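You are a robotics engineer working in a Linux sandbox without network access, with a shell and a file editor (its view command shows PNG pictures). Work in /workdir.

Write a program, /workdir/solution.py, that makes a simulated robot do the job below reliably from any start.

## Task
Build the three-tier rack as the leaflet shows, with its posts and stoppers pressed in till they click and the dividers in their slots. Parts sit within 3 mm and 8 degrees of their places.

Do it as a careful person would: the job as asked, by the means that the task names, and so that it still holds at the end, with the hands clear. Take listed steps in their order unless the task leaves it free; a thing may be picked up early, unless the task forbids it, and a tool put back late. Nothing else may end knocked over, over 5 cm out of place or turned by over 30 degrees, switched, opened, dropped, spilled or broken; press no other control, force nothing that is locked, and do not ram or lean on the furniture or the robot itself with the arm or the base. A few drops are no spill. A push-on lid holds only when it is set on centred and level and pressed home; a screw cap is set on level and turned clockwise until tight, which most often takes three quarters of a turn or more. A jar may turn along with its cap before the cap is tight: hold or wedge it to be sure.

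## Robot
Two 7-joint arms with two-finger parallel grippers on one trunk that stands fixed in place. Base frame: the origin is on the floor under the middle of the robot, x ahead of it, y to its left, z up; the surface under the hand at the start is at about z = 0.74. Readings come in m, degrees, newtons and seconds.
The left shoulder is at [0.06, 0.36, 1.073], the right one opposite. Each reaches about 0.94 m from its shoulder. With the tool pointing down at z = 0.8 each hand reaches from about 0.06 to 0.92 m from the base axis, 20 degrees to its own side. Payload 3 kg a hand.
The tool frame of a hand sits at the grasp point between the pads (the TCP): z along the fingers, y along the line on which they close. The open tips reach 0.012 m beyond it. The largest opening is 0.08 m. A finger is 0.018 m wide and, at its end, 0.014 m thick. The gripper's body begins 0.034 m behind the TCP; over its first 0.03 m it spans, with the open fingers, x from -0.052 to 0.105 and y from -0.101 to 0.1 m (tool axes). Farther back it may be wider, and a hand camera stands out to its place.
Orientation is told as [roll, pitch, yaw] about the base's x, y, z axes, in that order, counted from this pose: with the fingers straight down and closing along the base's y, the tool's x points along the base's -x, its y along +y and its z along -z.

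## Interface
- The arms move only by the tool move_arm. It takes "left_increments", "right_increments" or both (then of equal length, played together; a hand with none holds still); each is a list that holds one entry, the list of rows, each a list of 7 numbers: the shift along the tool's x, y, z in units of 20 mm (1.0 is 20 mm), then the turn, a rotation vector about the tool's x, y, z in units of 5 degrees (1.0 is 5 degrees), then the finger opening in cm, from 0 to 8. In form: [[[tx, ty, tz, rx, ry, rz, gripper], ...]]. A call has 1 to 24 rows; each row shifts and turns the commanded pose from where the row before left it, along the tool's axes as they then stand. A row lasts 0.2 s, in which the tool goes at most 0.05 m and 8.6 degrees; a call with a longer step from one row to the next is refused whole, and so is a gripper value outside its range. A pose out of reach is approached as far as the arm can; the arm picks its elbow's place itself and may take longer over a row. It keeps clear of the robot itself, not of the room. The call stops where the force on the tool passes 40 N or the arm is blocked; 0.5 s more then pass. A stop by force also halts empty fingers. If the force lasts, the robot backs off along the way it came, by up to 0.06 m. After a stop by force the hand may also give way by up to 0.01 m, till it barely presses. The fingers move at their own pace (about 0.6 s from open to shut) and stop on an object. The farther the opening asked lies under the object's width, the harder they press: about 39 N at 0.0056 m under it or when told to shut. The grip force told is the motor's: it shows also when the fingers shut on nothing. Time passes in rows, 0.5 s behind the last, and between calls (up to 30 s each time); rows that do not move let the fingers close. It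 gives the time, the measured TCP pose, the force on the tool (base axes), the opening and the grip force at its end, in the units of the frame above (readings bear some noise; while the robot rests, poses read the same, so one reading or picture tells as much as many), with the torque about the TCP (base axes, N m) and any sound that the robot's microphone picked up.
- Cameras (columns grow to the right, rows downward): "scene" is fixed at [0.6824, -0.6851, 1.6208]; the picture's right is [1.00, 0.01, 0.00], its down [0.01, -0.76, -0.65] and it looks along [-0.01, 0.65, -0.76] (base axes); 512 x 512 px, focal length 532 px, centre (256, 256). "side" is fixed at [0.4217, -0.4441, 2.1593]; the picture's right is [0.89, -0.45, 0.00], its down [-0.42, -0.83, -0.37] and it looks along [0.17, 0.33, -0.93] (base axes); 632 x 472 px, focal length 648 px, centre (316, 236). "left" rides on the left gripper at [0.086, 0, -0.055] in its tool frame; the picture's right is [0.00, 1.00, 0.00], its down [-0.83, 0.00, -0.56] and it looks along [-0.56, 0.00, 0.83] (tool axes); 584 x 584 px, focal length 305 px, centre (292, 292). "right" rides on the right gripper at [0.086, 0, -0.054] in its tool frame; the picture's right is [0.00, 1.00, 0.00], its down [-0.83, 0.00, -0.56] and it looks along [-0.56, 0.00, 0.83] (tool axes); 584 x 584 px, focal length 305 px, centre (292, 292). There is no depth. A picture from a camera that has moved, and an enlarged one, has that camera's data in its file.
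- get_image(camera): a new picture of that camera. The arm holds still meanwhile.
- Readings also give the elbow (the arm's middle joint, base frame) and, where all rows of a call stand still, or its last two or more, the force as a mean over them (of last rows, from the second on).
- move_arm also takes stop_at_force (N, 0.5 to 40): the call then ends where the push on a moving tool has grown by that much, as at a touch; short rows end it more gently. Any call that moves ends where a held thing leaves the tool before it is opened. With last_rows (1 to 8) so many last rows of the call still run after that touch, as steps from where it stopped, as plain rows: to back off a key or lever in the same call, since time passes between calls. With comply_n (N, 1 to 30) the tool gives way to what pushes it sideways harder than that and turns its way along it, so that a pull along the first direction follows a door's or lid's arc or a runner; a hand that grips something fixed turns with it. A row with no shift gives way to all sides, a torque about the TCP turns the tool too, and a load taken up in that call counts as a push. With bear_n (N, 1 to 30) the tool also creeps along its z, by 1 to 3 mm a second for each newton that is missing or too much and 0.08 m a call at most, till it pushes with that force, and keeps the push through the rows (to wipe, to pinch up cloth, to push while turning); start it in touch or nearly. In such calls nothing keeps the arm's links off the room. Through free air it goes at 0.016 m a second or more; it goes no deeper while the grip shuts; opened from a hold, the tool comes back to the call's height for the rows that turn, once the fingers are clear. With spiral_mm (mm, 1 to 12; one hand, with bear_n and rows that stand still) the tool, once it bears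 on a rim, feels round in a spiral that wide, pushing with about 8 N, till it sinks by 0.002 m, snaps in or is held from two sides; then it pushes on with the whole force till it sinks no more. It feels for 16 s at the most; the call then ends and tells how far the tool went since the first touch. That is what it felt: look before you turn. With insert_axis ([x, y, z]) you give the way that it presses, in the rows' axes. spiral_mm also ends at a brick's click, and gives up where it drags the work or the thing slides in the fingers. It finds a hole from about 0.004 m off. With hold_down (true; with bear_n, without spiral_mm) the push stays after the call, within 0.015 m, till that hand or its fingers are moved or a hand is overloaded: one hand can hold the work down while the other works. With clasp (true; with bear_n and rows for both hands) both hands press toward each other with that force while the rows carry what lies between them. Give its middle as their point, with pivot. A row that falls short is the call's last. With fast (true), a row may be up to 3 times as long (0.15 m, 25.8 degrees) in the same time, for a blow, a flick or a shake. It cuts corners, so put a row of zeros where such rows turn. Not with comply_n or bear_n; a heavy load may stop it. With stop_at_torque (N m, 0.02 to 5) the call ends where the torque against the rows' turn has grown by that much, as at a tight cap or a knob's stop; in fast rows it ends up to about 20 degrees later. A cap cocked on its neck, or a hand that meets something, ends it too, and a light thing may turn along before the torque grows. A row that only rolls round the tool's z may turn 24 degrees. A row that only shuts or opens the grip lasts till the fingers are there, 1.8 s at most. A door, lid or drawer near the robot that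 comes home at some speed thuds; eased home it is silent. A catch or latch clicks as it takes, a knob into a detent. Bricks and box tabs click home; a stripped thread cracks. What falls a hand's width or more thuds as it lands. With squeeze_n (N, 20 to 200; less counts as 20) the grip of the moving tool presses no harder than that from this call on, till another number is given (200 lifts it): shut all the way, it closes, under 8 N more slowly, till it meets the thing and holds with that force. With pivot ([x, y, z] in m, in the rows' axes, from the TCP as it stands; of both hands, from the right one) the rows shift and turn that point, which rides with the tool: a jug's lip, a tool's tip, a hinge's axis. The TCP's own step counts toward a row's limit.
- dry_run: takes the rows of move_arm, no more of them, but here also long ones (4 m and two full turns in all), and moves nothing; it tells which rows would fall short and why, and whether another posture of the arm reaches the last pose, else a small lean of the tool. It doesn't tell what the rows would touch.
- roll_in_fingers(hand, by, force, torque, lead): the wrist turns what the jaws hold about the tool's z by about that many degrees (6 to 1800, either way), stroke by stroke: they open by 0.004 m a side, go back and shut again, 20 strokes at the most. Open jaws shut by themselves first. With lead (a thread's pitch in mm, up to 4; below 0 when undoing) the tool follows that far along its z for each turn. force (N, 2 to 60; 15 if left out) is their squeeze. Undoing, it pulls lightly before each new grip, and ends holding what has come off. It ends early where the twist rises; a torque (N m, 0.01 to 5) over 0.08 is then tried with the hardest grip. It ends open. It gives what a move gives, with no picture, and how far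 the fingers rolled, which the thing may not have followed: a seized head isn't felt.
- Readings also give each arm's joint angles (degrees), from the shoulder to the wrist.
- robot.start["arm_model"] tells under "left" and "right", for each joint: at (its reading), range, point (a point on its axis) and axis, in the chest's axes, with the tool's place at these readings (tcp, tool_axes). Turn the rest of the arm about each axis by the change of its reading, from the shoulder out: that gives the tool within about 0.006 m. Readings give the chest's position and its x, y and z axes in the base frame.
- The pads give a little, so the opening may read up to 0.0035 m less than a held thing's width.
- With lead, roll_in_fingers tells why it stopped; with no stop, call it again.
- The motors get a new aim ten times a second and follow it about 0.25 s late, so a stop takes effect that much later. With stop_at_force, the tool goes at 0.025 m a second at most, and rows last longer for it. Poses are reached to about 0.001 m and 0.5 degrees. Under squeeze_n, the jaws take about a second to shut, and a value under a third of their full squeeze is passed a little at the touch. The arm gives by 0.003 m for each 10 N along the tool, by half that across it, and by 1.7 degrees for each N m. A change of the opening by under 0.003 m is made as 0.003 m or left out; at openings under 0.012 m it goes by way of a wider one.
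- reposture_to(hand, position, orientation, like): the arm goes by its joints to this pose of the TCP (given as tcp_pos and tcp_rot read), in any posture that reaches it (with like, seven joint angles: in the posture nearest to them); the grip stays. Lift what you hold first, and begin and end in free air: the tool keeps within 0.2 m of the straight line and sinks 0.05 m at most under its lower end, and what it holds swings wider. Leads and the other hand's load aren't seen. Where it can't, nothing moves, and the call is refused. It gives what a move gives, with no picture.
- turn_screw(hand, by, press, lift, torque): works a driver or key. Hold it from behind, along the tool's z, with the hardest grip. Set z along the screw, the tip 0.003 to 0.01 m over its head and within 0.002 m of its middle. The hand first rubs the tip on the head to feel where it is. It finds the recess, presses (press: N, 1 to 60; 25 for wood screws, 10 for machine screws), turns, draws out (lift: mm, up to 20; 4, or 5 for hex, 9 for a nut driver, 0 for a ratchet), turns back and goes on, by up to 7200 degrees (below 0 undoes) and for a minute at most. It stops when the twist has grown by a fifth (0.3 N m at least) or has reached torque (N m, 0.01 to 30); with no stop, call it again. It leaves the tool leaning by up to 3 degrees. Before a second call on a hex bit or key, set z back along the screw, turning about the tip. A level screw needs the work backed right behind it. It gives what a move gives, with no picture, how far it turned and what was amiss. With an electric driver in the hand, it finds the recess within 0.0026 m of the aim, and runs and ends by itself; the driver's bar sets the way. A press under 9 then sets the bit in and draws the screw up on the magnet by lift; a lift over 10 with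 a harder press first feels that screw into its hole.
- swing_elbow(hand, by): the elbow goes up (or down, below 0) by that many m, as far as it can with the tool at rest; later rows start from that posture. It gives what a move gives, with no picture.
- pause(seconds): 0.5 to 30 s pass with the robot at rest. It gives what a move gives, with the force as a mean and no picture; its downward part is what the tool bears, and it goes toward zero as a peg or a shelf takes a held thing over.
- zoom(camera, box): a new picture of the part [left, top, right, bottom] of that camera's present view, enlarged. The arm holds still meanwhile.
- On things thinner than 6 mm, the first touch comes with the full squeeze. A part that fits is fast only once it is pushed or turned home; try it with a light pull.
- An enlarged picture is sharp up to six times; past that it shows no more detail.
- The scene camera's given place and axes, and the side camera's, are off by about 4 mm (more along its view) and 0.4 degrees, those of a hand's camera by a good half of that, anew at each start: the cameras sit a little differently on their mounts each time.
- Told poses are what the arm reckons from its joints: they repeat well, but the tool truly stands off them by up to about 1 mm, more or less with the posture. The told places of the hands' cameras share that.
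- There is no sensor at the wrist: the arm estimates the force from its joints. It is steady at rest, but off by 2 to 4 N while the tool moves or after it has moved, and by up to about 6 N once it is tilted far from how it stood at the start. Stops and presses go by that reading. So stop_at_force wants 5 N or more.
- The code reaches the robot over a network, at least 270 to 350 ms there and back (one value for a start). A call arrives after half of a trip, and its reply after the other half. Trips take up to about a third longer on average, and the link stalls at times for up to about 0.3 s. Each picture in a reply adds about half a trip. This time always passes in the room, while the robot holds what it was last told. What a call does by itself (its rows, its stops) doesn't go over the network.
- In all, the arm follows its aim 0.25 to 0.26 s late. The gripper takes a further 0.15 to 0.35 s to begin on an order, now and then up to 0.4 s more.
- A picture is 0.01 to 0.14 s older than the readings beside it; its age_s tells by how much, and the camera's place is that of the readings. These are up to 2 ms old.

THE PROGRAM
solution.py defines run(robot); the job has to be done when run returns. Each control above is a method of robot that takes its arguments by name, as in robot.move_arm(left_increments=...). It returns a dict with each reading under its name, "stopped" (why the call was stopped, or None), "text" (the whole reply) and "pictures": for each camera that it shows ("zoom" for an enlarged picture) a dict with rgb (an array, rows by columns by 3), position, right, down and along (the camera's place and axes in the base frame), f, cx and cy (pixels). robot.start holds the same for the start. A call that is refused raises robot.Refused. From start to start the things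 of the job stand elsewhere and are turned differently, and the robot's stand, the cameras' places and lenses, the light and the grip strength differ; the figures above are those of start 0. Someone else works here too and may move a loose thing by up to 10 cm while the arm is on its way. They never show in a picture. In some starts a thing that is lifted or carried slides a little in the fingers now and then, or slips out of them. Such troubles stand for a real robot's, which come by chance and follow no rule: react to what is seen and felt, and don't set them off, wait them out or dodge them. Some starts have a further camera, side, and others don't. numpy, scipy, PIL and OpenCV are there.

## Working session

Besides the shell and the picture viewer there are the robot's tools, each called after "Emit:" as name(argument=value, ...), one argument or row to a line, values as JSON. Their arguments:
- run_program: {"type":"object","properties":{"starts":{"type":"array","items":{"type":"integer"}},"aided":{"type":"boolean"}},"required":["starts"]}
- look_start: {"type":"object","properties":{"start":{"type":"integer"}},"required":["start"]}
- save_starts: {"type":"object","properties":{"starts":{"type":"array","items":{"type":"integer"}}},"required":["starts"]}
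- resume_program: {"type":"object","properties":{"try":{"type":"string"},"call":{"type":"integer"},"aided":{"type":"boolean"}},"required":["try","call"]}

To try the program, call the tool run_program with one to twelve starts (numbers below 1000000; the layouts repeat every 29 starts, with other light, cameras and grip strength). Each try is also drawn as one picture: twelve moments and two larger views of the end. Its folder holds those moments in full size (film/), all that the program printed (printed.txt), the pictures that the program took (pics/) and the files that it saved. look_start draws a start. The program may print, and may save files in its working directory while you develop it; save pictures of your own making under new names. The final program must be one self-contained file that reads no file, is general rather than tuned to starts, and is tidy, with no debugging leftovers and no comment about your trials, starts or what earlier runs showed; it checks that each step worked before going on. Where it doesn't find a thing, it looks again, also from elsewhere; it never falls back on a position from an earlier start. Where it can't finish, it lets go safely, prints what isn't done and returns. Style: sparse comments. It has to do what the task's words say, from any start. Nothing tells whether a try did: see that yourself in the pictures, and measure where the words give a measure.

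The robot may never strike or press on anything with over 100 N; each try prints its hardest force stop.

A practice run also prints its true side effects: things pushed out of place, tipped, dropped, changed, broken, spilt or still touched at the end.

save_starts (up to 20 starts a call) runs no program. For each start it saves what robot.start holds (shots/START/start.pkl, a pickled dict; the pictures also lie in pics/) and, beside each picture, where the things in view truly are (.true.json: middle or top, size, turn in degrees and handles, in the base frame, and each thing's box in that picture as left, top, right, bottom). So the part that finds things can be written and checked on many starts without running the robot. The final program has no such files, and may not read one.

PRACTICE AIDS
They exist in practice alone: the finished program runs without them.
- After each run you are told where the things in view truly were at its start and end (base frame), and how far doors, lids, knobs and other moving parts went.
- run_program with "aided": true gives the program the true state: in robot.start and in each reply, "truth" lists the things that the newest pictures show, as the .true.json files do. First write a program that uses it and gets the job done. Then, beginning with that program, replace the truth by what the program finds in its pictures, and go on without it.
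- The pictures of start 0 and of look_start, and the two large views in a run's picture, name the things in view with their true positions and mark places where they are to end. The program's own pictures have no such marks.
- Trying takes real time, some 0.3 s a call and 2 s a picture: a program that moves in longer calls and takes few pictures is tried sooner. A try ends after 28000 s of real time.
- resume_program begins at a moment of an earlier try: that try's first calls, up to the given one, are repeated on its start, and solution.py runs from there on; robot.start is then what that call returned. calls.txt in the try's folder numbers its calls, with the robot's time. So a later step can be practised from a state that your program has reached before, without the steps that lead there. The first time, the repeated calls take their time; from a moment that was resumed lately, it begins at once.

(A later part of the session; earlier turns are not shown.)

```bash
cd /workdir; cat src/50_planning.py; sed -n 1,60p src/10_geometry.py
```

```text
BODY = np.vstack([solid.cloud(0.01) for solid in PALM + WRIST[:2]] + [solid.cloud(0.014) for solid in WRIST[2:]])
FINGERS = np.array([solid.cloud(0.003) for solid in fingers(0.0)])
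CLOUDS = {kind: np.vstack([solid.cloud(0.012 if kind == 'tray' else 0.006) for solid in solids])
          for kind, solids in SHAPES.items()}
PITCHES = (0, -12, 12, -22, 22, -30, 30, -38, 38, -45, 45)
SLACK = 5 * MM
LIFT = 0.02
LIKENESS = np.array([20, 20, 20, 0.05, 0, 0.05])


def finger_cloud(opening, stride=1):
    shift = np.multiply.outer(opening, [[0, 0.5, 0]])
    return np.concatenate([FINGERS[0, ::stride] - shift, FINGERS[1, ::stride] + shift], -2)


def hand_cloud(opening, held=None, hold=None):
    return np.vstack([BODY, finger_cloud(opening, 5)] + ([apply(hold, CLOUDS[held.kind])] if held else []))


def carried(stances, cloud):
    tools = frames(stances)
    return cloud @ tools[:, :3, :3].transpose(0, 2, 1) + tools[:, None, :3, 3]


class Room:
    """The heights of everything on the table, grown by several margins. The hand comes and goes from above."""

    def __init__(self, bench, things):
        self.top = bench.heights(things)
        unknown = np.abs(FLOOR[..., 1] - bench.kit.pose[1, 3]) > 0.43 if bench.kit else True
        self.tight = cv2.dilate(self.top, disc(0.002))
        # A fingertip may brush a loose stopper, which gives way.
        fixed = bench.heights([thing for thing in things if thing not in bench.loose('stopper')])
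        self.firm = np.maximum(cv2.dilate(fixed, disc(0.002)), cv2.erode(self.top, disc(0.002)))
        self.snug = cv2.dilate(self.top, disc(0.006))
        self.wide = cv2.dilate(np.maximum(self.top, np.float32(TABLE + 0.1) * unknown), disc(0.018))
        # A lost tray may lie on top of anything.
        self.wide += 0.08 * bool(bench.kit and bench.missing('tray'))
        self.broad = cv2.dilate(self.top, np.ones((61, 61), np.uint8))
        self.known = {}

    @staticmethod
    def sunk(level, points):
        return (level[cell_of(points)] - points[..., 2]).max(-1)

    def sift(self, arm, stances, openings, costs, slack):
        """The numbers of the stances that pass a quick test for room, the cheapest first."""
        order = np.argsort(costs)[:np.isfinite(costs).sum()]
        for batch in np.split(order, range(60, len(order), 300)) if len(order) else ():
            tips = carried(stances[batch], finger_cloud(openings[batch], 13))
            depth = np.maximum(self.sunk(self.firm, tips), self.sunk(self.snug, carried(stances[batch], BODY[::9])))
            yield from batch[(depth < slack) & (self.sunk(self.broad, arm.forearm(stances[batch])) < -0.07)]

    def crowding(self, stance, opening):
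        """How far the hand has to be raised from a stance so as not to touch, and how cramped it then is."""
        key = (opening, *np.rint(stance * (1e4, 1e4, 1e4, 5, 5, 5)))
            tips, body = carried(stance, finger_cloud(opening))[0], carried(stance, BODY)[0]
            rise = max(self.sunk(self.firm, tips) + 0.8 * MM, self.sunk(self.snug, body) + 3 * MM, 0)
            self.known[key] = rise, (300 * rise + 2 * (self.sunk(self.tight, tips) > rise)
                                     + 0.4 * ramp(self.sunk(self.snug, tips) - rise, 0, 0.006)
                                     + 0.8 * ramp(self.sunk(self.wide, body) - rise, -0.012, 0.02))

    def in_sight(self, camera, point):
        line = point + unit(camera - point) * np.arange(0.03, np.linalg.norm(camera - point), 0.005)[:, None]
        return self.sunk(self.tight, line) < 0

    def route(self, arm, start, goal, cloud, level=False):
        """The corners of a path that goes up, across within reach, and down."""
        path = paced([start, goal], 0.01, 3)
        if len(path) <= 3:
            return [path]
        along = np.linspace(0, 1, len(path))
        if not level:
            path[:, 5] *= 1 - ramp(abs(goal[3] - start[3]), 40, 120) * np.minimum(1.3 * np.sin(np.pi * along), 1)
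        low, free = path[:, 2].copy(), ramp(np.minimum(along, 1 - along) * len(path), 0, 4)
        gaps = np.abs(along[:, None] - along) * len(path)
        for _ in range(4):
            stretch, roll, bend, *_ = arm.posture(path)
            # A straight wrist could flip over, so the hand points more nearly down there.
            straight = np.maximum(ramp(bend, 16, 8), ramp(roll, 100, 130)) * (not level)
            path[:, 5] *= 1 - 0.5 * np.max(straight - 0.12 * gaps, axis=1) * free
            excess = np.max(np.maximum(stretch - 0.695, 0) - 0.004 * gaps, axis=1) * free
            path[:, :2] -= 1.1 * excess[:, None] * unit(path[:, :2] - arm.shoulder[:2])
            need = path[:, 2] + np.maximum(self.sunk(self.wide, carried(path, cloud)) + LIFT,
                                           self.sunk(self.broad, arm.forearm(path)) + 0.08)
            need = np.maximum(np.max(need - 0.012 * np.maximum(gaps - 2, 0), axis=1), low)
            path[:, 2] = np.minimum(np.maximum.accumulate(need), np.maximum.accumulate(need[::-1])[::-1])
        return [np.array([start, path[0]]), path, np.array([path[-1], goal])]


def sweep(legs, step):
    """Rows' stances along the legs of a route, which keep its corners."""
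    pieces = [paced(leg, step)[1:] for leg in legs if np.abs(leg[-1] - leg[0]).max() > 1e-5]
    return np.vstack([legs[0][:1], *pieces, legs[-1][-1:]])


def backed(stance, distance):
    """A stance drawn back along the fingers."""
    return stance - np.pad(distance * frames(stance)[0, :3, 2], (0, 3))


def pinches(frame, points, opening, pitches=PITCHES):
    """Grips that close along a frame's y at these points of it (mm, with a cost), either way round."""
    for (*point, cost), turn, pitch in itertools.product(points, (0, 180), pitches):
        yield stance_of(frame @ frames([*np.multiply(point, MM), turn, 0, pitch])[0], 0.0), opening, cost


def overhang(pitch):
    """How far the fingers reach below the grasp point."""
    return 0.012 * np.cos(pitch * DEG) + 0.009 * abs(np.sin(pitch * DEG))


def fan(thing, points, yaws, opening):
    """Grips on a round part at these points and yaws at every pitch, with the fingertips above its underside."""
    for ((x, y, z), cost), yaw, pitch in itertools.product(points, yaws, PITCHES):
        rise = 0 if thing.upright else max(overhang(pitch) + 1.6 * MM - RADIUS[thing.kind], 0)
        yield np.array([x, y, z + rise, yaw, 0, pitch]), opening, cost


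def grips(thing):
    """Ways to take hold of a thing that leave it as it lies: the stance, the opening and a cost."""
    if thing.kind == 'tray':
        for turn, wall, cost in ((0, 61.5, 0), (180, 61.5, 0), (90, 91.5, 0.4), (270, 91.5, 0.4)):
            for opening in (0.022,) if lean(thing.pose) < 5 else (0.03, 0.04, 0.05):
                yield from pinches(thing.pose @ flat(0, 0, 0, turn), [(0, wall, 30, cost + 20 * opening - 0.44)], opening)
    elif thing.kind == 'divider':
        yield from pinches(thing.pose, [(x, 0, 32, abs(x) / 40) for x in range(-30, 31, 15)], 0.02)
    else:
        heights = {('post', True): ((69, 0), (74, 0.3)), ('post', False): ((62, 0), (50, 0.3), (72, 0.4), (40, 1)),
                   ('stopper', True): ((28, 0), (31, 0.5)),
                   ('stopper', False): ((24, 0), (27, 0.15), (29, 0.4), (31, 0.8))}[thing.kind, thing.upright]
        bearing = heading(thing.pose[:3, 2])
        yield from fan(thing, [(apply(thing.pose, UP * height * MM), cost) for height, cost in heights],
                       range(0, 360, 15) if thing.upright else (bearing, bearing + 180), 2 * RADIUS[thing.kind] + 0.014)


def seizes(thing):
    """Grips on a part that only have to get it off its place. A stopper may turn between the pads."""
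    if thing.upright or thing.kind == 'tray':
        yield from grips(thing)
    elif thing.kind == 'divider':
        face = thing.pose @ pose(0.02 * UP, spin([-np.sign(thing.pose[2, 1]) * 90 * DEG, 0, 0]))
        for (opening, cost), pitch in itertools.product(((0.05, 0), (0.046, 1)), PITCHES[:7]):
            points = [(side * x, 0, overhang(pitch) / MM - 2, cost + abs(x - 40) / 20 + abs(pitch) / 12)
                      for side in (-1, 1) for x in (30, 40, 50)]
            yield from pinches(face, points, opening, [pitch])
    else:
        middle, bearing = thing.middle, heading(thing.pose[:3, 2])
        offsets = (-0.005, 0, 0.005) if thing.kind == 'stopper' else np.arange(-0.04, 0.041, 0.01)
        for turn in range(0, 360, 15 if thing.kind == 'stopper' else 180):
            frame = flat(*middle, bearing + turn)
            slope = (frame[:3, 0] @ thing.pose[:3, 2]) * thing.pose[2, 2]
            across = apply(inverse(frame) @ thing.pose, CLOUDS[thing.kind])[:, 1]
            awkward = 1.5 * abs(np.sin(2 * turn * DEG)) + 0.5 * abs(np.sin(turn * DEG))
            for play, cost in ((0.011, awkward), (0.005, awkward + 0.5)):
                points = [(apply(frame, (x, (across.min() + across.max()) / 2, slope * x)),
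                           cost + 0.6 * abs(x) / offsets[-1]) for x in offsets]
                yield from fan(thing, points, [bearing + turn], np.ptp(across) + play)


def presses(thing):
    """Ways to rest the shut fingers on a part that lies: the stances and their costs."""
    cloud, long = apply(thing.pose, CLOUDS[thing.kind]), thing.pose[:3, 0 if thing.kind == 'divider' else 2]
    turns = np.array([(0, 0, 0, yaw, 0, pitch) for yaw in range(0, 360, 15) for pitch in PITCHES], float)
    edges = np.column_stack([-0.009 * np.sign(turns[:, 5]), np.tile((0, 0.012), (len(turns), 1))])
    turns[:, :3] = -(frames(turns)[:, :3, :3] @ edges[..., None])[..., 0]
    stances, costs = [], []
    alongs = (0, -0.006, 0.006) if thing.kind == 'stopper' else (0, -0.02, 0.02, -0.035, 0.035)
    for along, aside in itertools.product(alongs, (0, -0.004, 0.004)):
        point = thing.middle + along * long + aside * unit(np.cross(UP, long))
        point[2] = cloud[np.linalg.norm(cloud[:, :2] - point[:2], axis=1) < 0.01, 2].max()
        stances.append(turns + np.pad(point, (0, 3)))
        costs.append(np.full(len(turns), 30 * abs(along) + 200 * abs(aside)))
    return np.vstack(stances), np.concatenate(costs)


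def dragged(arm, thing, shift, room):
    """The cost and the stance of the best press with which an arm can drag a part this far."""
    stances, costs = presses(thing)
    stances, shift = arm.unwound(stances), np.pad(shift, (0, 3))
    costs = costs + np.maximum(arm.strain(stances, 0.05), arm.strain(stances + shift, 0.05))
    best = np.inf, None
    for k in room.sift(arm, stances, np.zeros(len(costs)), costs, MM):
        if costs[k] >= best[0]:
            break
        path = paced([stances[k], stances[k] + shift], 0.015)
        rise, cost = np.max([room.crowding(stance, 0.0) for stance in path], axis=0)
        if rise < MM and costs[k] + cost < best[0] and room.sunk(room.broad, arm.forearm(path)).max() < -0.07:
            best = costs[k] + cost, stances[k]
    return best


def squared(thing, yaw):
    """The pose that a round part takes when the pads turn it square to them."""
    if thing.upright:
        return thing.pose @ flat(0, 0, 0, yaw - heading(thing.pose[:3, 0]))
    bearing = heading(-thing.pose[:3, 2])
    return lying(thing.kind, thing.middle, bearing + wrap(yaw - bearing, 180), lean(thing.pose)).pose


def alike(kind, goal, cost=0.0):
    """Goals that look the same as this one."""
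    return [(goal @ flat(0, 0, 0, turn), cost) for turn in (range(0, 360, 15) if kind in RADIUS else (0, 180))]


def setting(arm, hold, opening, goals, room, yaw, limit=np.inf, slack=0.0):
    """The cost, stance and goal of the best way to set down what is held like this."""
    targets, costs = (np.array(values) for values in zip(*goals))
    stances = arm.unwound(stance_of(targets @ inverse(hold), 0.0))
    costs = costs + arm.strain(stances, 0.06) + np.abs(stances[:, 3] - yaw) / 300
    best = limit, None, None
    for k in room.sift(arm, stances, np.full(len(goals), opening), np.where(costs < limit, costs, np.inf), slack):
        if costs[k] >= best[0]:
            break
        rise, cost = room.crowding(stances[k], opening)
        if rise <= slack and costs[k] + cost + 1000 * rise < best[0]:
            best = costs[k] + cost + 1000 * rise, stances[k], targets[k]
    return best


@dataclass
class Plan:
    cost: float
    arm: Arm
    thing: Thing
    ways: object
    pick: np.ndarray
    opening: float
    goals: list


def planned(arm, thing, ways, goals, before, after, near=None, limit=np.inf, extra=0.0):
    """The best of these ways for an arm to take a thing in one room, and to set it at one of the goals in another."""
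    picks, openings, costs = (np.array(values) for values in zip(*ways(thing)))
    picks = arm.unwound(picks)
    costs = costs + extra + arm.strain(picks, 0.1 if thing.kind == 'post' else 0.05)
    if near is not None:
        costs = costs + np.minimum(np.abs(picks - near) @ LIKENESS, 1.5)
    for failed in thing.failed:
        costs = costs + 3 * ramp(np.abs(picks - failed) @ LIKENESS, 2, 0)
    best, least = None, min(cost for _, cost in goals) if goals else 0
    for k in before.sift(arm, picks, openings, costs, SLACK):
        if costs[k] + least >= limit:
            break
        rise, cost = before.crowding(picks[k], openings[k])
        pick, cost = raised(picks[k], rise), costs[k] + cost if rise < SLACK else np.inf
        if goals and cost + least < limit:
            turns = thing.kind in RADIUS and (thing.upright or abs(wrap(pick[3] - heading(thing.pose[:3, 2]), 180)) < 50)
            hold = inverse(frames(pick)[0]) @ (squared(thing, pick[3]) if turns else thing.pose)
            rest, place, _ = setting(arm, hold, openings[k], goals, after, pick[3], limit - cost)
            cost = np.inf if place is None else cost + rest
        if cost < limit:
            best, limit = Plan(cost, arm, thing, ways, pick, openings[k], goals), cost
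    return best


def handover(giver, goals, room):
    """How a divider held by its edges can pass to the other hand: both stances, and its pose in that hand."""
    taker, body = giver.other, PALM + WRIST + fingers(0.056)
    reach = np.vstack([hand_cloud(0.02) - UP * back for back in (0, 0.02, 0.05)])
    holds = []
    for hold in (giver.hold, giver.hold @ pose(0.04 * UP, DOWN)):
        for stance, opening, cost in grips(Thing('divider', 'yellow', np.eye(4))):
            grip = frames(stance)[0]
            points = apply(hold @ grip, reach)
            gap = min((points @ solid.planes[:, :3].T + solid.planes[:, 3]).max(1).min() for solid in body)
            if gap > 5 * MM:
                cost += setting(taker, inverse(grip), opening, goals, room, 0.0)[0] + 2 * ramp(gap, 0.015, 0.005)
                holds.append((hold @ grip, inverse(grip), cost))
    best, limit = None, np.inf
    for x, z, yaw, roll in itertools.product((0.5, 0.58), (1.0, 1.15) * bool(holds), range(0, 360, 30), (-45, 45)):
        mine = giver.unwound(np.array([x, 0, z, yaw, roll, 0.0]))
        tools = frames(mine)[0] @ np.array([entry[0] for entry in holds])
        stances = taker.unwound(stance_of(tools, 0.0))
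        costs = giver.strain(mine) + taker.strain(stances) + [entry[2] for entry in holds] + 2 * z
        costs[tools[:, 2, 2] > -0.4] = np.inf
        k = np.argmin(costs)
        if costs[k] < limit:
            hands = [apply(tool, hand_cloud(0.06)) for tool in (frames(mine)[0], tools[k])]
            apart = np.linalg.norm(giver.forearm(mine)[0][:, None] - taker.forearm(stances[k])[0], axis=2).min()
            if (apart > 0.22 and giver.sign * (hands[0][:, 1].mean() - hands[1][:, 1].mean()) > 0.05
                    and room.sunk(room.wide, np.vstack(hands)) < -2 * LIFT):
                best, limit = (mine, stances[k], holds[k][1]), costs[k]
    note('   handover', len(holds), round(float(limit), 2), best and (st(best[0]), st(best[1]), twist(best[2])))  #D
    return best
"""Builds the three-tier rack: finds the parts with the hand cameras, plans each grasp and checks each step."""
import itertools
from collections import namedtuple
from dataclasses import dataclass

import cv2
import numpy as np
from scipy import ndimage
from scipy.spatial import ConvexHull
from scipy.spatial.transform import Rotation

MM = 0.001
DEG = np.pi / 180
UP = np.array([0.0, 0.0, 1.0])
DOWN = np.diag([-1.0, 1.0, -1.0])

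TABLE = 0.740
BOARD = 0.749
HOLDER = 0.7645
TRAY_HEIGHT = 0.040
TIER = 0.105
PEG = 0.014
SOCKETS = [(x, y) for x in (-0.099, 0.099) for y in (-0.069, 0.069)]
SLOTS = (-0.031, 0.031)
TRAYS = ('lavender', 'pink', 'teal')


def pose(place=(0, 0, 0), turn=None):
    result = np.eye(4)
    result[:3, 3] = place
    if turn is not None:
        result[:3, :3] = turn
    return result


def spin(vector):
    return Rotation.from_rotvec(vector).as_matrix()


def flat(x, y, z, yaw=0.0):
    return pose((x, y, z), spin(UP * yaw * DEG))


def inverse(frame):
    return pose(-frame[:3, :3].T @ frame[:3, 3], frame[:3, :3].T)


def apply(frame, points):
    return np.asarray(points, float) @ frame[:3, :3].T + frame[:3, 3]


def unit(vector):
    return vector / np.maximum(np.linalg.norm(vector, axis=-1, keepdims=True), 1e-12)


def square(vectors, to):
    return unit(vectors - (vectors * to).sum(-1, keepdims=True) * to)


def between(first, second):
```

```bash
cd /workdir; grep -v '^      t' runs/024_start104/log.txt | grep -n -v 'picture\|confirm\|   aim\|watch\|inspect\|   grip\|down to\|pressed to\|seated' | tail -90 | cut -c1-200
```

```text
3:    pink tray [0.8499 0.2752 0.7687] lean 0 head 5.5
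4:    teal tray [ 0.8427 -0.384   0.7694] lean 0 head 14.9
5:    white stopper [ 0.753  -0.226   0.7604] lean 90 head -83.0
6:    white stopper [0.5833 0.0952 0.7608] lean 90 head 15.1
7:    white stopper [ 0.8579 -0.0148  0.7604] lean 90 head -2.5
8:    white stopper [0.8566 0.0266 0.7602] lean 91 head 75.9
9:site 0.02 [] 0.1 [ 0.702  -0.0245]
10:relay stopper 330 [1.6, 1.7, 1.8, 2.0, 2.0, 2.0, 2.0, 2.1] 13.0
11:pick white stopper at [ 0.8579 -0.0148  0.7604] right cost 12.98 (0.8530 -0.0159 0.7659 192.5 0.0 30.0)
20:relay stopper 330 [1.8, 1.8, 2.0, 2.0, 2.1, 2.3, 2.4, 2.5] 13.3
21:pick white stopper at [0.8566 0.0266 0.7602] left cost 13.35 (0.8550 0.0339 0.7653 -209.1 0.0 22.0)
32:relay stopper 330 [1.8, 1.8, 2.0, 2.0, 2.1, 2.3, 2.4, 2.5] 2.9
33:pick white stopper at [ 0.5846 -0.0088  0.7766] left cost 2.90 (0.5846 -0.0088 0.7792 -50.8 0.0 0.0)
40:STEP divider lavender [ 0.7008 -0.0555  0.7535]
41:pick yellow divider at [ 0.6352 -0.243   0.7697] right cost 0.11 (0.6352 -0.2430 0.7817 0.5 0.0 0.0)
52:STEP divider lavender [0.7032 0.0069 0.7535]
53:pick yellow divider at [ 0.6358 -0.2951  0.7697] right cost 0.19 (0.6358 -0.2951 0.7817 0.5 -0.0 0.0)
64:STEP post lavender [ 0.7658 -0.1253  0.7755]
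65:pick white post at [0.6492 0.1461 0.7965] right cost 4.09 (0.6492 0.1461 0.8200 45.0 0.0 -12.0)
75:STEP post lavender [0.7744 0.0728 0.7755]
76:pick white post at [0.6478 0.302  0.7965] left cost 4.60 (0.6478 0.3020 0.8200 -90.0 0.0 0.0)
86:STEP post lavender [ 0.6282 -0.1182  0.7756]
87:pick white post at [0.5926 0.3015 0.7967] left cost 4.48 (0.5926 0.3015 0.8202 -60.0 0.0 0.0)
97:STEP post lavender [0.6358 0.0786 0.7756]
98:pick white post at [0.5933 0.2493 0.7967] left cost 4.03 (0.5933 0.2493 0.8202 -60.0 0.0 0.0)
108:STEP tray lavender [ 0.7012 -0.0228  0.8545]
109:pick pink tray at [0.8499 0.2752 0.7687] left cost 1.18 (0.8558 0.2140 0.7787 5.5 -0.0 -11.9)
120:STEP post pink [ 0.7659 -0.125   0.8805]
121:pick white post at [0.5943 0.1454 0.797 ] right cost 5.50 (0.5943 0.1454 0.8205 75.0 0.0 0.0)
131:STEP post pink [0.7739 0.0732 0.8805]
132:pick white post at [0.6483 0.25   0.7966] left cost 4.67 (0.6483 0.2500 0.8201 -60.0 0.0 -12.0)
142:STEP post pink [ 0.6293 -0.1195  0.8806]
143:pick white post at [0.5938 0.1974 0.797 ] left cost 4.24 (0.5938 0.1974 0.8205 -60.0 0.0 0.0)
175:STEP post pink [0.636  0.0789 0.8806]
176:pick white post at [0.6489 0.198  0.7968] left cost 4.41 (0.6488 0.1980 0.8203 -45.0 0.0 0.0)
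186:STEP tray pink [ 0.7017 -0.0236  0.9595]
187:pick teal tray at [ 0.8427 -0.384   0.7694] right cost 0.37 (0.8269 -0.3246 0.7794 14.9 -0.0 -12.0)
198:STEP divider teal [ 0.7003 -0.0551  0.9635]
199:pick yellow divider at [ 0.6363 -0.347   0.7697] right cost 0.10 (0.6363 -0.3470 0.7817 0.6 0.0 -0.0)
210:STEP divider teal [0.7024 0.0071 0.9635]
211:pick yellow divider at [ 0.6368 -0.399   0.7693] right cost 1.24 (0.6368 -0.3990 0.7813 0.6 -0.0 0.0)
222:STEP stopper teal [ 0.7645 -0.1259  0.9855]
223:pick white stopper at [ 0.7511 -0.2924  0.7613] right cost 1.90 (0.7526 -0.2883 0.7665 70.0 0.0 12.0)
228:SPOIL white stopper
229:TROUBLE the white stopper slipped out 
230:search [ 0.7565 -0.236 ] {'tray': 0, 'post': 0, 'divider': 0, 'stopper': 1}
232:   stray stopper 906 [ 0.585  -0.17    0.8695] [72.0, 76.0, 88.0] 0.16 [ 0.5743 -0.1518  0.8566] lean 91
233:   stray stopper 324 [ 0.7478 -0.2749  0.7642] [24.0, 32.0, 40.0] 0.88 [ 0.7493 -0.2715  0.7599] lean 90
234:   stray stopper 17 [ 0.7584 -0.1409  0.7815] [8.0, 8.0, 48.0] 0.00 [ 0.7657 -0.1256  0.7554] lean 172
235:   stray stopper 13 [ 0.7803 -0.4797  0.81  ] [12.0, 16.0, 12.0] 0.18 [ 0.775  -0.4666  0.8316] lean 44
237:   found white stopper [ 0.7493 -0.2715  0.7599] lean 90
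238:STEP stopper teal [ 0.7645 -0.1259  0.9855]
239:pick white stopper at [0.757  0.1526 0.7606] left cost 2.06 (0.7575 0.1540 0.7658 -109.7 0.0 -22.0)
249:STEP stopper teal [ 0.7657 -0.1255  0.9855]
250:pick white stopper at [ 0.7493 -0.2715  0.7599] right cost 2.98 (0.7497 -0.2701 0.7625 73.5 0.0 0.0)
262:STEP stopper teal [0.775  0.0722 0.9855]
263:relay stopper 336 [1.3, 1.5, 1.5, 1.5, 1.6, 1.7, 1.7, 1.7] 1.7
264:pick white stopper at [0.5833 0.0952 0.7608] right cost 1.75 (0.5891 0.0968 0.7650 105.1 0.0 12.0)
271:pick white stopper at [ 0.6266 -0.2665  0.7742] right cost 2.09 (0.6309 -0.2680 0.7801 -19.1 0.0 45.0)
281:STEP stopper teal [0.7745 0.0724 0.9855]
282:relay stopper 336 [1.4, 1.5, 1.9, 2.0, 2.1, 2.1, 2.1, 2.2] 3.2
283:pick white stopper at [ 0.7496 -0.2266  0.76  ] right cost 3.15 (0.7496 -0.2266 0.7651 97.2 0.0 -22.0)
290:pick white stopper at [0.6017 0.2174 0.7765] left cost 2.55 (0.6022 0.2188 0.7821 69.8 0.0 38.0)
295:SPOIL white stopper
296:TROUBLE the white stopper slipped out 
297:search [0.736  0.1112] {'tray': 0, 'post': 0, 'divider': 0, 'stopper': 1}
298:   rack moved [0.0, 0.0, 0.0, 0.0, 0.0, 0.0]
299:   stray stopper 303 [0.7268 0.1159 0.7668] [24.0, 24.0, 52.0] 0.83 [0.7271 0.1152 0.7586] lean 2
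300:   stray stopper 27 [0.6359 0.0507 0.7851] [8.0, 40.0, 36.0] 0.00 [0.6404 0.0429 0.7927] lean 157
301:   stray stopper 19 [0.5754 0.1307 0.8685] [12.0, 12.0, 16.0] 0.32 [0.551  0.1233 0.8295] lean 16
302:   stray stopper 17 [0.6266 0.0859 0.77  ] [4.0, 8.0, 40.0] 0.68 [0.6363 0.0779 0.7571] lean 3
303:   stray stopper 16 [0.675  0.1158 1.0655] [28.0, 20.0, 4.0] 0.29 [0.6901 0.1217 1.0859] lean 81
305:   found white stopper [0.7271 0.1152 0.7586] lean 2
306:STEP stopper teal [0.7745 0.0724 0.9855]
307:TROUBLE no stopper can be brought to its place 
308:STEP stopper teal [0.7745 0.0724 0.9855]
309:TROUBLE no stopper can be brought to its place 
313:STEP stopper teal [0.775  0.0717 0.9851]
314:TROUBLE no stopper can be brought to its place 
315:STEP stopper teal [0.775  0.0717 0.9851]
316:TROUBLE no stopper can be brought to its place 
317:STEP stopper teal [0.775  0.0717 0.9851]
318:TROUBLE no stopper can be brought to its place 
322:STEP stopper teal [0.775  0.0717 0.985 ]
323:TROUBLE no stopper can be brought to its place 
324:STEP stopper teal [0.775  0.0717 0.985 ]
325:TROUBLE no stopper can be brought to its place 
326:STEP stopper teal [0.775  0.0717 0.985 ]
327:TROUBLE no stopper can be brought to its place 
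328:GIVEUP no stopper can be brought to its place
```

```bash
cd /workdir; grep -n 'SPOIL\|TROUBLE\|STEP\|GIVEUP\|found' runs/024_start102/log.txt | cut -c1-170 | head -60
```

```text
75:STEP divider lavender [ 0.7394 -0.1077  0.7532]
90:TROUBLE the yellow divider slipped out 
102:   found yellow divider [ 0.7402 -0.0862  0.7742] lean 82
104:STEP divider lavender [ 0.7405 -0.1082  0.7534]
122:TROUBLE the yellow divider slipped out 
136:   found yellow divider [ 0.7251 -0.0754  0.7765] lean 84
138:STEP divider lavender [ 0.7417 -0.1062  0.7534]
154:SPOIL yellow divider
156:TROUBLE the yellow divider slipped out 
179:   found yellow divider [ 0.6538 -0.002   0.7509] lean 90
180:   found white stopper [ 0.5842 -0.0062  0.776 ] lean 92
210:STEP divider lavender [ 0.7416 -0.1079  0.7536]
257:STEP divider lavender [ 0.7464 -0.0445  0.7534]
286:STEP post lavender [ 0.8039 -0.18    0.7757]
315:STEP post lavender [0.8215 0.0168 0.7753]
330:TROUBLE the white post slipped out 
349:   found white post [0.7493 0.139  0.7982] lean 0
350:STEP post lavender [0.8215 0.0168 0.7753]
380:STEP post lavender [ 0.6679 -0.1685  0.7757]
407:STEP post lavender [0.6869 0.0283 0.7753]
433:STEP tray lavender [ 0.746  -0.0757  0.8545]
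460:STEP post pink [ 0.8053 -0.1812  0.8807]
489:STEP post pink [0.8248 0.0152 0.8803]
515:STEP post pink [ 0.6682 -0.1694  0.8807]
544:STEP post pink [0.6865 0.0274 0.8803]
573:   found white post [ 0.75   -0.1121  0.8682] lean 92
574:TROUBLE the white post is not where it was 
575:STEP post pink [0.6857 0.0276 0.8805]
643:STEP tray pink [ 0.746  -0.0764  0.9595]
668:STEP divider teal [ 0.7434 -0.1076  0.9635]
681:SPOIL yellow divider
683:TROUBLE the yellow divider slipped out 
694:   found yellow divider [ 0.6344 -0.3704  0.7693] lean 3
695:STEP divider teal [ 0.7434 -0.1076  0.9635]
722:STEP divider teal [ 0.7486 -0.0455  0.9635]
750:STEP stopper teal [ 0.8042 -0.1806  0.9855]
765:SPOIL white stopper
767:TROUBLE the white stopper slipped out 
788:   found white stopper [ 0.6027 -0.0775  0.7768] lean 90
892:STEP stopper teal [ 0.8042 -0.1806  0.9855]
922:STEP stopper teal [ 0.8043 -0.1807  0.9855]
978:STEP stopper teal [ 0.8056 -0.1803  0.9855]
1033:STEP stopper teal [0.8236 0.0161 0.9855]
1129:TROUBLE a stopper is not to be found 
1130:STEP stopper teal [0.8233 0.0151 0.9855]
1210:TROUBLE a stopper is not to be found 
1211:STEP stopper teal [0.8235 0.0154 0.9855]
1306:TROUBLE a stopper is not to be found 
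1403:STEP stopper teal [0.8235 0.0155 0.9852]
1500:TROUBLE a stopper is not to be found 
1501:STEP stopper teal [0.8229 0.016  0.9852]
1601:TROUBLE a stopper is not to be found 
1602:STEP stopper teal [0.8236 0.015  0.9852]
1701:TROUBLE a stopper is not to be found 
1791:STEP stopper teal [0.8246 0.015  0.9851]
1888:TROUBLE a stopper is not to be found 
1889:STEP stopper teal [0.8246 0.015  0.9851]
1988:TROUBLE a stopper is not to be found 
1989:STEP stopper teal [0.8235 0.0151 0.9852]
2089:TROUBLE a stopper is not to be found 
```

```bash
cd /workdir; sed -n '75,125p;315,332p' runs/024_start102/log.txt | cut -c1-260
```

```text
STEP divider lavender [ 0.7394 -0.1077  0.7532]
pick yellow divider at [ 0.6364 -0.2654  0.7694] right cost 0.10 (0.6364 -0.2654 0.7814 -1.3 -0.0 -0.0)
      t140 r (0.6358 -0.2658 0.8261 -1.3 0.2 0.0) err [-0.6, -0.4, -0.3] [0.0, 0.2, 0.0] F [0.4, -0.6, 0.8] w 0.05 q [-12, 30, 21, 119, -19, 34, 23]   
      t142 r (0.6364 -0.2649 0.8260 -1.3 0.3 -0.2) err [0.2, 0.6, -0.3] [0.0, 0.2, -0.2] F [0.3, -1.0, 0.6] w 0.05 q [9, 28, 0, 120, 0, 32, 10] elbow  
   confirm yellow divider 0.95 moved [-0.1, 0.2, 0.1] lean 0 turn -0.0
   picture v006_at_divider
   grip (0.6362 -0.2652 0.7815 -1.3 -0.0 -0.0) 0.020 cost 0.11
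      t144 r (0.6358 -0.2657 0.8230 -1.4 0.2 -0.2) err [-0.4, -0.2, -0.3] [-0.1, 0.1, -0.2] F [1.2, -0.9, 0.7] w 0.0199 q [9, 28, 0, 120, 0, 32, 10]   
      t145 r (0.6364 -0.2655 0.8236 -1.4 0.2 -0.2) err [0.2, -0.3, 0.1] [-0.1, 0.2, -0.2] F [-0.3, -1.9, 1.3] w 0.0199 q [9, 28, 0, 120, 0, 32, 10]   
      t146 r (0.6365 -0.2655 0.8149 -1.4 -0.3 0.2) err [0.3, -0.3, 0.4] [-0.1, -0.3, 0.2] F [-0.2, -0.8, 1.1] w 0.0199 q [10, 30, 0, 119, 0, 32, 11]   
      t148 r (0.6364 -0.2654 0.7816 -1.4 -0.4 0.3) err [0.2, -0.2, 0.1] [-0.1, -0.4, 0.3] F [-0.2, -0.8, 1.3] w 0.0199 q [10, 34, 0, 118, 0, 28, 11] {'stop_at_force': 10}  
      t150 r (0.6364 -0.2655 0.7817 -1.4 0.1 0.3) err [0.1, -0.2, 0.1] [-0.1, 0.2, 0.2] F [-0.1, -1.6, -0.4] w 0.004 q [9, 34, 0, 118, 0, 28, 10]   
      t152 r (0.6363 -0.2655 0.8121 -1.4 0.1 0.3) err [-0.0, -0.2, 0.5] [-0.0, 0.2, 0.1] F [1.1, -0.7, 1.2] w 0.004 q [9, 30, 0, 119, 0, 31, 10]   
   aim (0.7396 -0.1076 0.7854 -4.6 -0.1 0.0) 0.1
      t154 r (0.7388 -0.1067 0.8408 -4.3 -0.3 -0.2) err [-0.8, 0.9, -0.6] [0.3, -0.2, -0.2] F [0.0, -2.2, 1.5] w 0.0 q [20, 47, 1, 82, -1, 50, 26]  stopped in row 10 (right hand): the held thing left the tool; the commanded pose is now the measured one 
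TROUBLE the yellow divider slipped out 
      t156 r (0.7387 -0.1067 0.8408 -4.4 -0.2 -0.3) err [-0.1, 0.0, 0.0] [-0.1, 0.1, -0.1] F [1.0, -2.1, 2.1] w 0.0199 q [20, 47, 1, 82, -1, 50, 26]   
      t158 r (0.7390 -0.1065 0.8812 -4.4 -0.2 -0.3) err [0.2, 0.2, 0.4] [-0.1, 0.1, -0.1] F [-0.1, -2.1, 1.4] w 0.0199 q [20, 43, 1, 83, -1, 54, 26]   
search [ 0.7387 -0.1068] {'tray': 0, 'post': 0, 'divider': 1, 'stopper': 0}
      t160 r (0.6729 -0.1063 0.9399 0.1 -0.1 -15.0) err [-0.4, 0.3, -0.1] [0.1, -0.1, -0.0] F [-0.5, -0.7, 1.2] w 0.08 q [25, 23, -2, 112, -10, 32, 31]   
      t165 r (0.7385 -0.1224 0.9478 89.9 -0.1 -0.1) err [0.0, -0.2, -0.2] [-0.1, -0.1, -0.1] F [0.6, -1.7, 1.4] w 0.08 q [7, 38, 16, 83, -11, 61, -65]   
      t166 r (0.7384 -0.1225 0.9481 89.9 0.1 -0.2) err [-0.1, -0.2, 0.2] [-0.1, 0.1, -0.2] F [-0.1, -1.9, -0.7] w 0.08 q [18, 37, 1, 83, 0, 60, -70] elbow  
      t171 r (0.6712 -0.0946 0.9399 170.2 0.0 25.0) err [-0.2, 0.5, -0.1] [0.2, 0.0, -0.0] F [0.0, -1.4, 1.3] w 0.08 q [19, 22, 5, 114, -36, 26, -116]   
   confirm lavender tray 0.96 moved [1.1, -0.5, 0.2] lean 0 turn 0.1
   confirm white stopper 0.92 moved [0.6, -0.5, -0.1] lean 90 turn 0.1
   stray divider 2777 [ 0.7332 -0.0843  0.7791] [112.0, 88.0, 80.0] 0.96 [ 0.7402 -0.0862  0.7742] lean 82
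   picture v007_search
   found yellow divider [ 0.7402 -0.0862  0.7742] lean 82
site 0.86 [] 0.86 [ 0.7429 -0.0773]
STEP divider lavender [ 0.7405 -0.1082  0.7534]
pick yellow divider at [ 0.7402 -0.0862  0.7742] right cost 1.36 (0.7098 -0.0671 0.7953 -27.8 -7.9 15.8)
      t184 r (0.7011 -0.0741 0.8666 22.4 -6.0 1.1) err [1.1, 0.1, 0.8] [-0.4, -0.1, -0.1] F [-0.4, -0.4, 1.2] w 0.08 q [35, 42, -12, 88, 3, 52, 2]   
      t186 r (0.7098 -0.0674 0.8409 -27.8 -7.9 16.0) err [-0.0, -0.3, 0.6] [0.0, -0.0, 0.2] F [0.2, 0.4, 1.7] w 0.08 q [30, 58, -13, 62, 19, 79, 44]   
   confirm yellow divider 0.95 moved [-0.2, 0.4, -0.4] lean 82 turn 0.0
   picture v008_at_divider
   grip (0.7096 -0.0667 0.7961 -27.7 -7.9 15.8) 0.050 cost 1.68
      t188 r (0.7097 -0.0672 0.8379 -27.8 -7.9 16.0) err [-0.1, -0.0, 0.4] [0.0, -0.0, 0.1] F [1.3, -2.0, 1.6] w 0.05 q [30, 58, -13, 62, 19, 78, 44]   
      t190 r (0.7097 -0.0672 0.8379 -27.8 -7.9 15.9) err [0.1, -0.5, -0.2] [-0.0, -0.0, 0.1] F [1.3, -2.1, 1.6] w 0.05 q [30, 58, -13, 62, 19, 78, 44]   
      t191 r (0.7099 -0.0666 0.8295 -27.8 -7.9 16.0) err [0.3, 0.1, 0.4] [-0.0, -0.0, 0.2] F [-0.3, -0.5, 1.7] w 0.05 q [30, 59, -13, 62, 19, 78, 44]   
      t193 r (0.7101 -0.0664 0.7961 -27.8 -7.7 15.5) err [0.5, 0.3, 0.0] [-0.0, 0.2, -0.3] F [-0.6, -0.8, 1.2] w 0.05 q [31, 62, -15, 61, 21, 75, 43] {'stop_at_force': 10}  
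      t194 r (0.7100 -0.0667 0.7936 -27.8 -7.7 15.5) err [0.2, -0.1, 0.5] [-0.0, 0.1, -0.2] F [-0.8, -0.5, 2.3] w 0.05 q [31, 62, -15, 61, 21, 75, 43] {'stop_at_force': 6}  
      t196 r (0.7102 -0.0667 0.7936 -27.8 -7.7 15.5) err [0.3, -0.1, 0.3] [-0.0, 0.1, -0.1] F [-0.1, 0.0, 0.8] w 0.0391 q [31, 62, -15, 61, 21, 75, 43]   
      t198 r (0.7100 -0.0666 0.8231 -27.8 -7.7 15.5) err [0.0, 0.1, -0.3] [-0.0, 0.0, -0.1] F [-2.2, -1.7, 0.2] w 0.0391 q [31, 59, -15, 62, 20, 77, 43]   
   handover 78 3.61 ('(0.5800 0.0000 1.0000 0.0 45.0 0.0)', '(0.6194 0.0155 1.0018 -0.0 -45.0 30.0)', [-16.0, 0.0, 27.7, 173.9, 0.0, 46.6])
      t206 l (0.6103 0.5249 1.0919 -20.4 0.0 1.4) err [-0.2, -0.3, 1.0] [0.1, 0.0, -0.2] F [1.2, 0.2, 0.1] w 0.08 q [-8, 4, -9, 110, 0, 67, -37]   
      t207 l (0.5998 0.5696 1.1106 -0.0 0.3 0.2) err [-0.2, -0.4, 0.6] [-0.0, 0.3, 0.2] F [1.6, -0.6, 1.4] w 0.08 q [-10, 4, -12, 108, 0, 68, -22]   
      t209 r (0.6822 -0.0517 0.8636 -21.7 3.7 12.2) err [102.2, -51.7, -136.4] [-21.7, -41.3, 12.2] F [-1.5, -1.3, 1.9] w 0.0291 q [34, 44, -12, 85, 23, 60, 32]  stopped in row 4 (right hand): the held thing left the tool; the commanded pose is now the measure
TROUBLE the yellow divider slipped out 
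      t211 r (0.6821 -0.0518 0.8636 -21.7 3.7 12.2) err [-0.1, -0.1, 0.0] [0.0, -0.0, 0.0] F [-0.8, -1.4, 0.8] w 0.0503 q [34, 44, -12, 85, 23, 60, 32]   
      t212 r (0.6818 -0.0514 0.8922 -21.7 3.7 12.2) err [-0.4, 0.3, -0.0] [0.0, -0.0, 0.0] F [-1.1, 1.0, -1.3] w 0.0503 q [34, 41, -13, 85, 22, 63, 33]   
search [ 0.7166 -0.0639] {'tray': 0, 'post': 0, 'divider': 1, 'stopper': 0}
STEP post lavender [0.8215 0.0168 0.7753]
pick white post at [0.6667 0.2792 0.7962] left cost 5.90 (0.6667 0.2792 0.8247 -60.0 0.0 -22.0)
      t533 l (0.6665 0.2795 0.8697 -60.2 -0.2 -22.1) err [-0.2, 0.3, 0.0] [-0.2, -0.2, -0.1] F [1.6, -0.9, 1.2] w 0.0796 q [14, 25, -7, 120, 45, 30, -92]   
   confirm white post 0.92 moved [-0.0, 0.4, 0.4] lean 0 turn 0.0
   picture v022_at_post
   grip (0.6667 0.2796 0.8251 -60.0 0.0 -22.0) 0.032 cost 2.13
      t535 l (0.6662 0.2788 0.8669 -60.2 -0.2 -22.1) err [-0.5, -0.5, 0.2] [-0.1, -0.1, -0.1] F [1.8, -0.8, 0.8] w 0.0325 q [13, 25, -7, 120, 46, 30, -92]   
      t537 l (0.6673 0.2798 0.8665 -60.2 -0.2 -22.1) err [0.6, 0.2, -0.6] [-0.2, -0.2, -0.1] F [1.5, -1.1, 1.2] w 0.0325 q [13, 25, -7, 120, 46, 30, -92]   
      t538 l (0.6668 0.2795 0.8580 -59.7 0.0 -21.7) err [0.1, -0.1, -0.1] [0.3, 0.0, 0.3] F [0.9, -2.1, 1.1] w 0.0325 q [13, 26, -7, 120, 46, 28, -92]   
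      t540 l (0.6665 0.2796 0.8248 -59.7 0.0 -21.6) err [-0.2, -0.0, -0.3] [0.3, 0.0, 0.4] F [2.7, -0.5, 1.4] w 0.0325 q [12, 30, -5, 118, 49, 26, -95] {'stop_at_force': 10}  
      t541 l (0.6664 0.2797 0.8248 -59.7 -0.2 -22.1) err [-0.2, 0.1, -0.2] [0.2, -0.2, -0.2] F [1.9, -0.3, 1.2] w 0.0177 q [11, 30, -4, 118, 50, 26, -96]   
      t543 l (0.6667 0.2798 0.8551 -59.7 -0.2 -22.1) err [0.1, 0.2, 0.2] [0.1, -0.1, -0.2] F [1.8, -2.0, 0.0] w 0.0177 q [12, 26, -6, 120, 46, 28, -93]   
   aim (0.8213 0.0170 0.8490 -34.7 -0.1 -22.0) 0.7
      t547 r (0.6013 -0.5704 1.1111 0.3 0.0 0.2) err [1.3, -0.4, 1.1] [0.3, 0.0, 0.2] F [-1.2, -2.0, 1.7] w 0.0319 q [-11, 4, -10, 107, 1, 69, -22]   
      t550 l (0.7750 0.0938 0.8830 -42.4 0.2 -21.9) err [-46.3, 76.7, -0.0] [-7.8, 0.3, 0.1] F [0.6, -0.7, 0.9] w 0.0 q [31, 44, -13, 90, 32, 30, -45]  stopped in row 11 (left hand): the held thing left the tool; the commanded pose is now the measured one 
TROUBLE the white post slipped out 
      t551 l (0.7749 0.0937 0.8830 -42.5 0.2 -22.1) err [-0.1, -0.1, 0.0] [-0.1, -0.0, -0.2] F [-0.1, -1.3, 1.3] w 0.0319 q [31, 44, -13, 90, 33, 30, -45]   
      t553 l (0.7750 0.0942 0.9234 -42.5 0.2 -22.1) err [0.0, 0.4, 0.4] [-0.1, -0.0, -0.1] F [0.9, -0.8, 0.7] w 0.0319 q [32, 40, -14, 90, 30, 34, -43]   
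```

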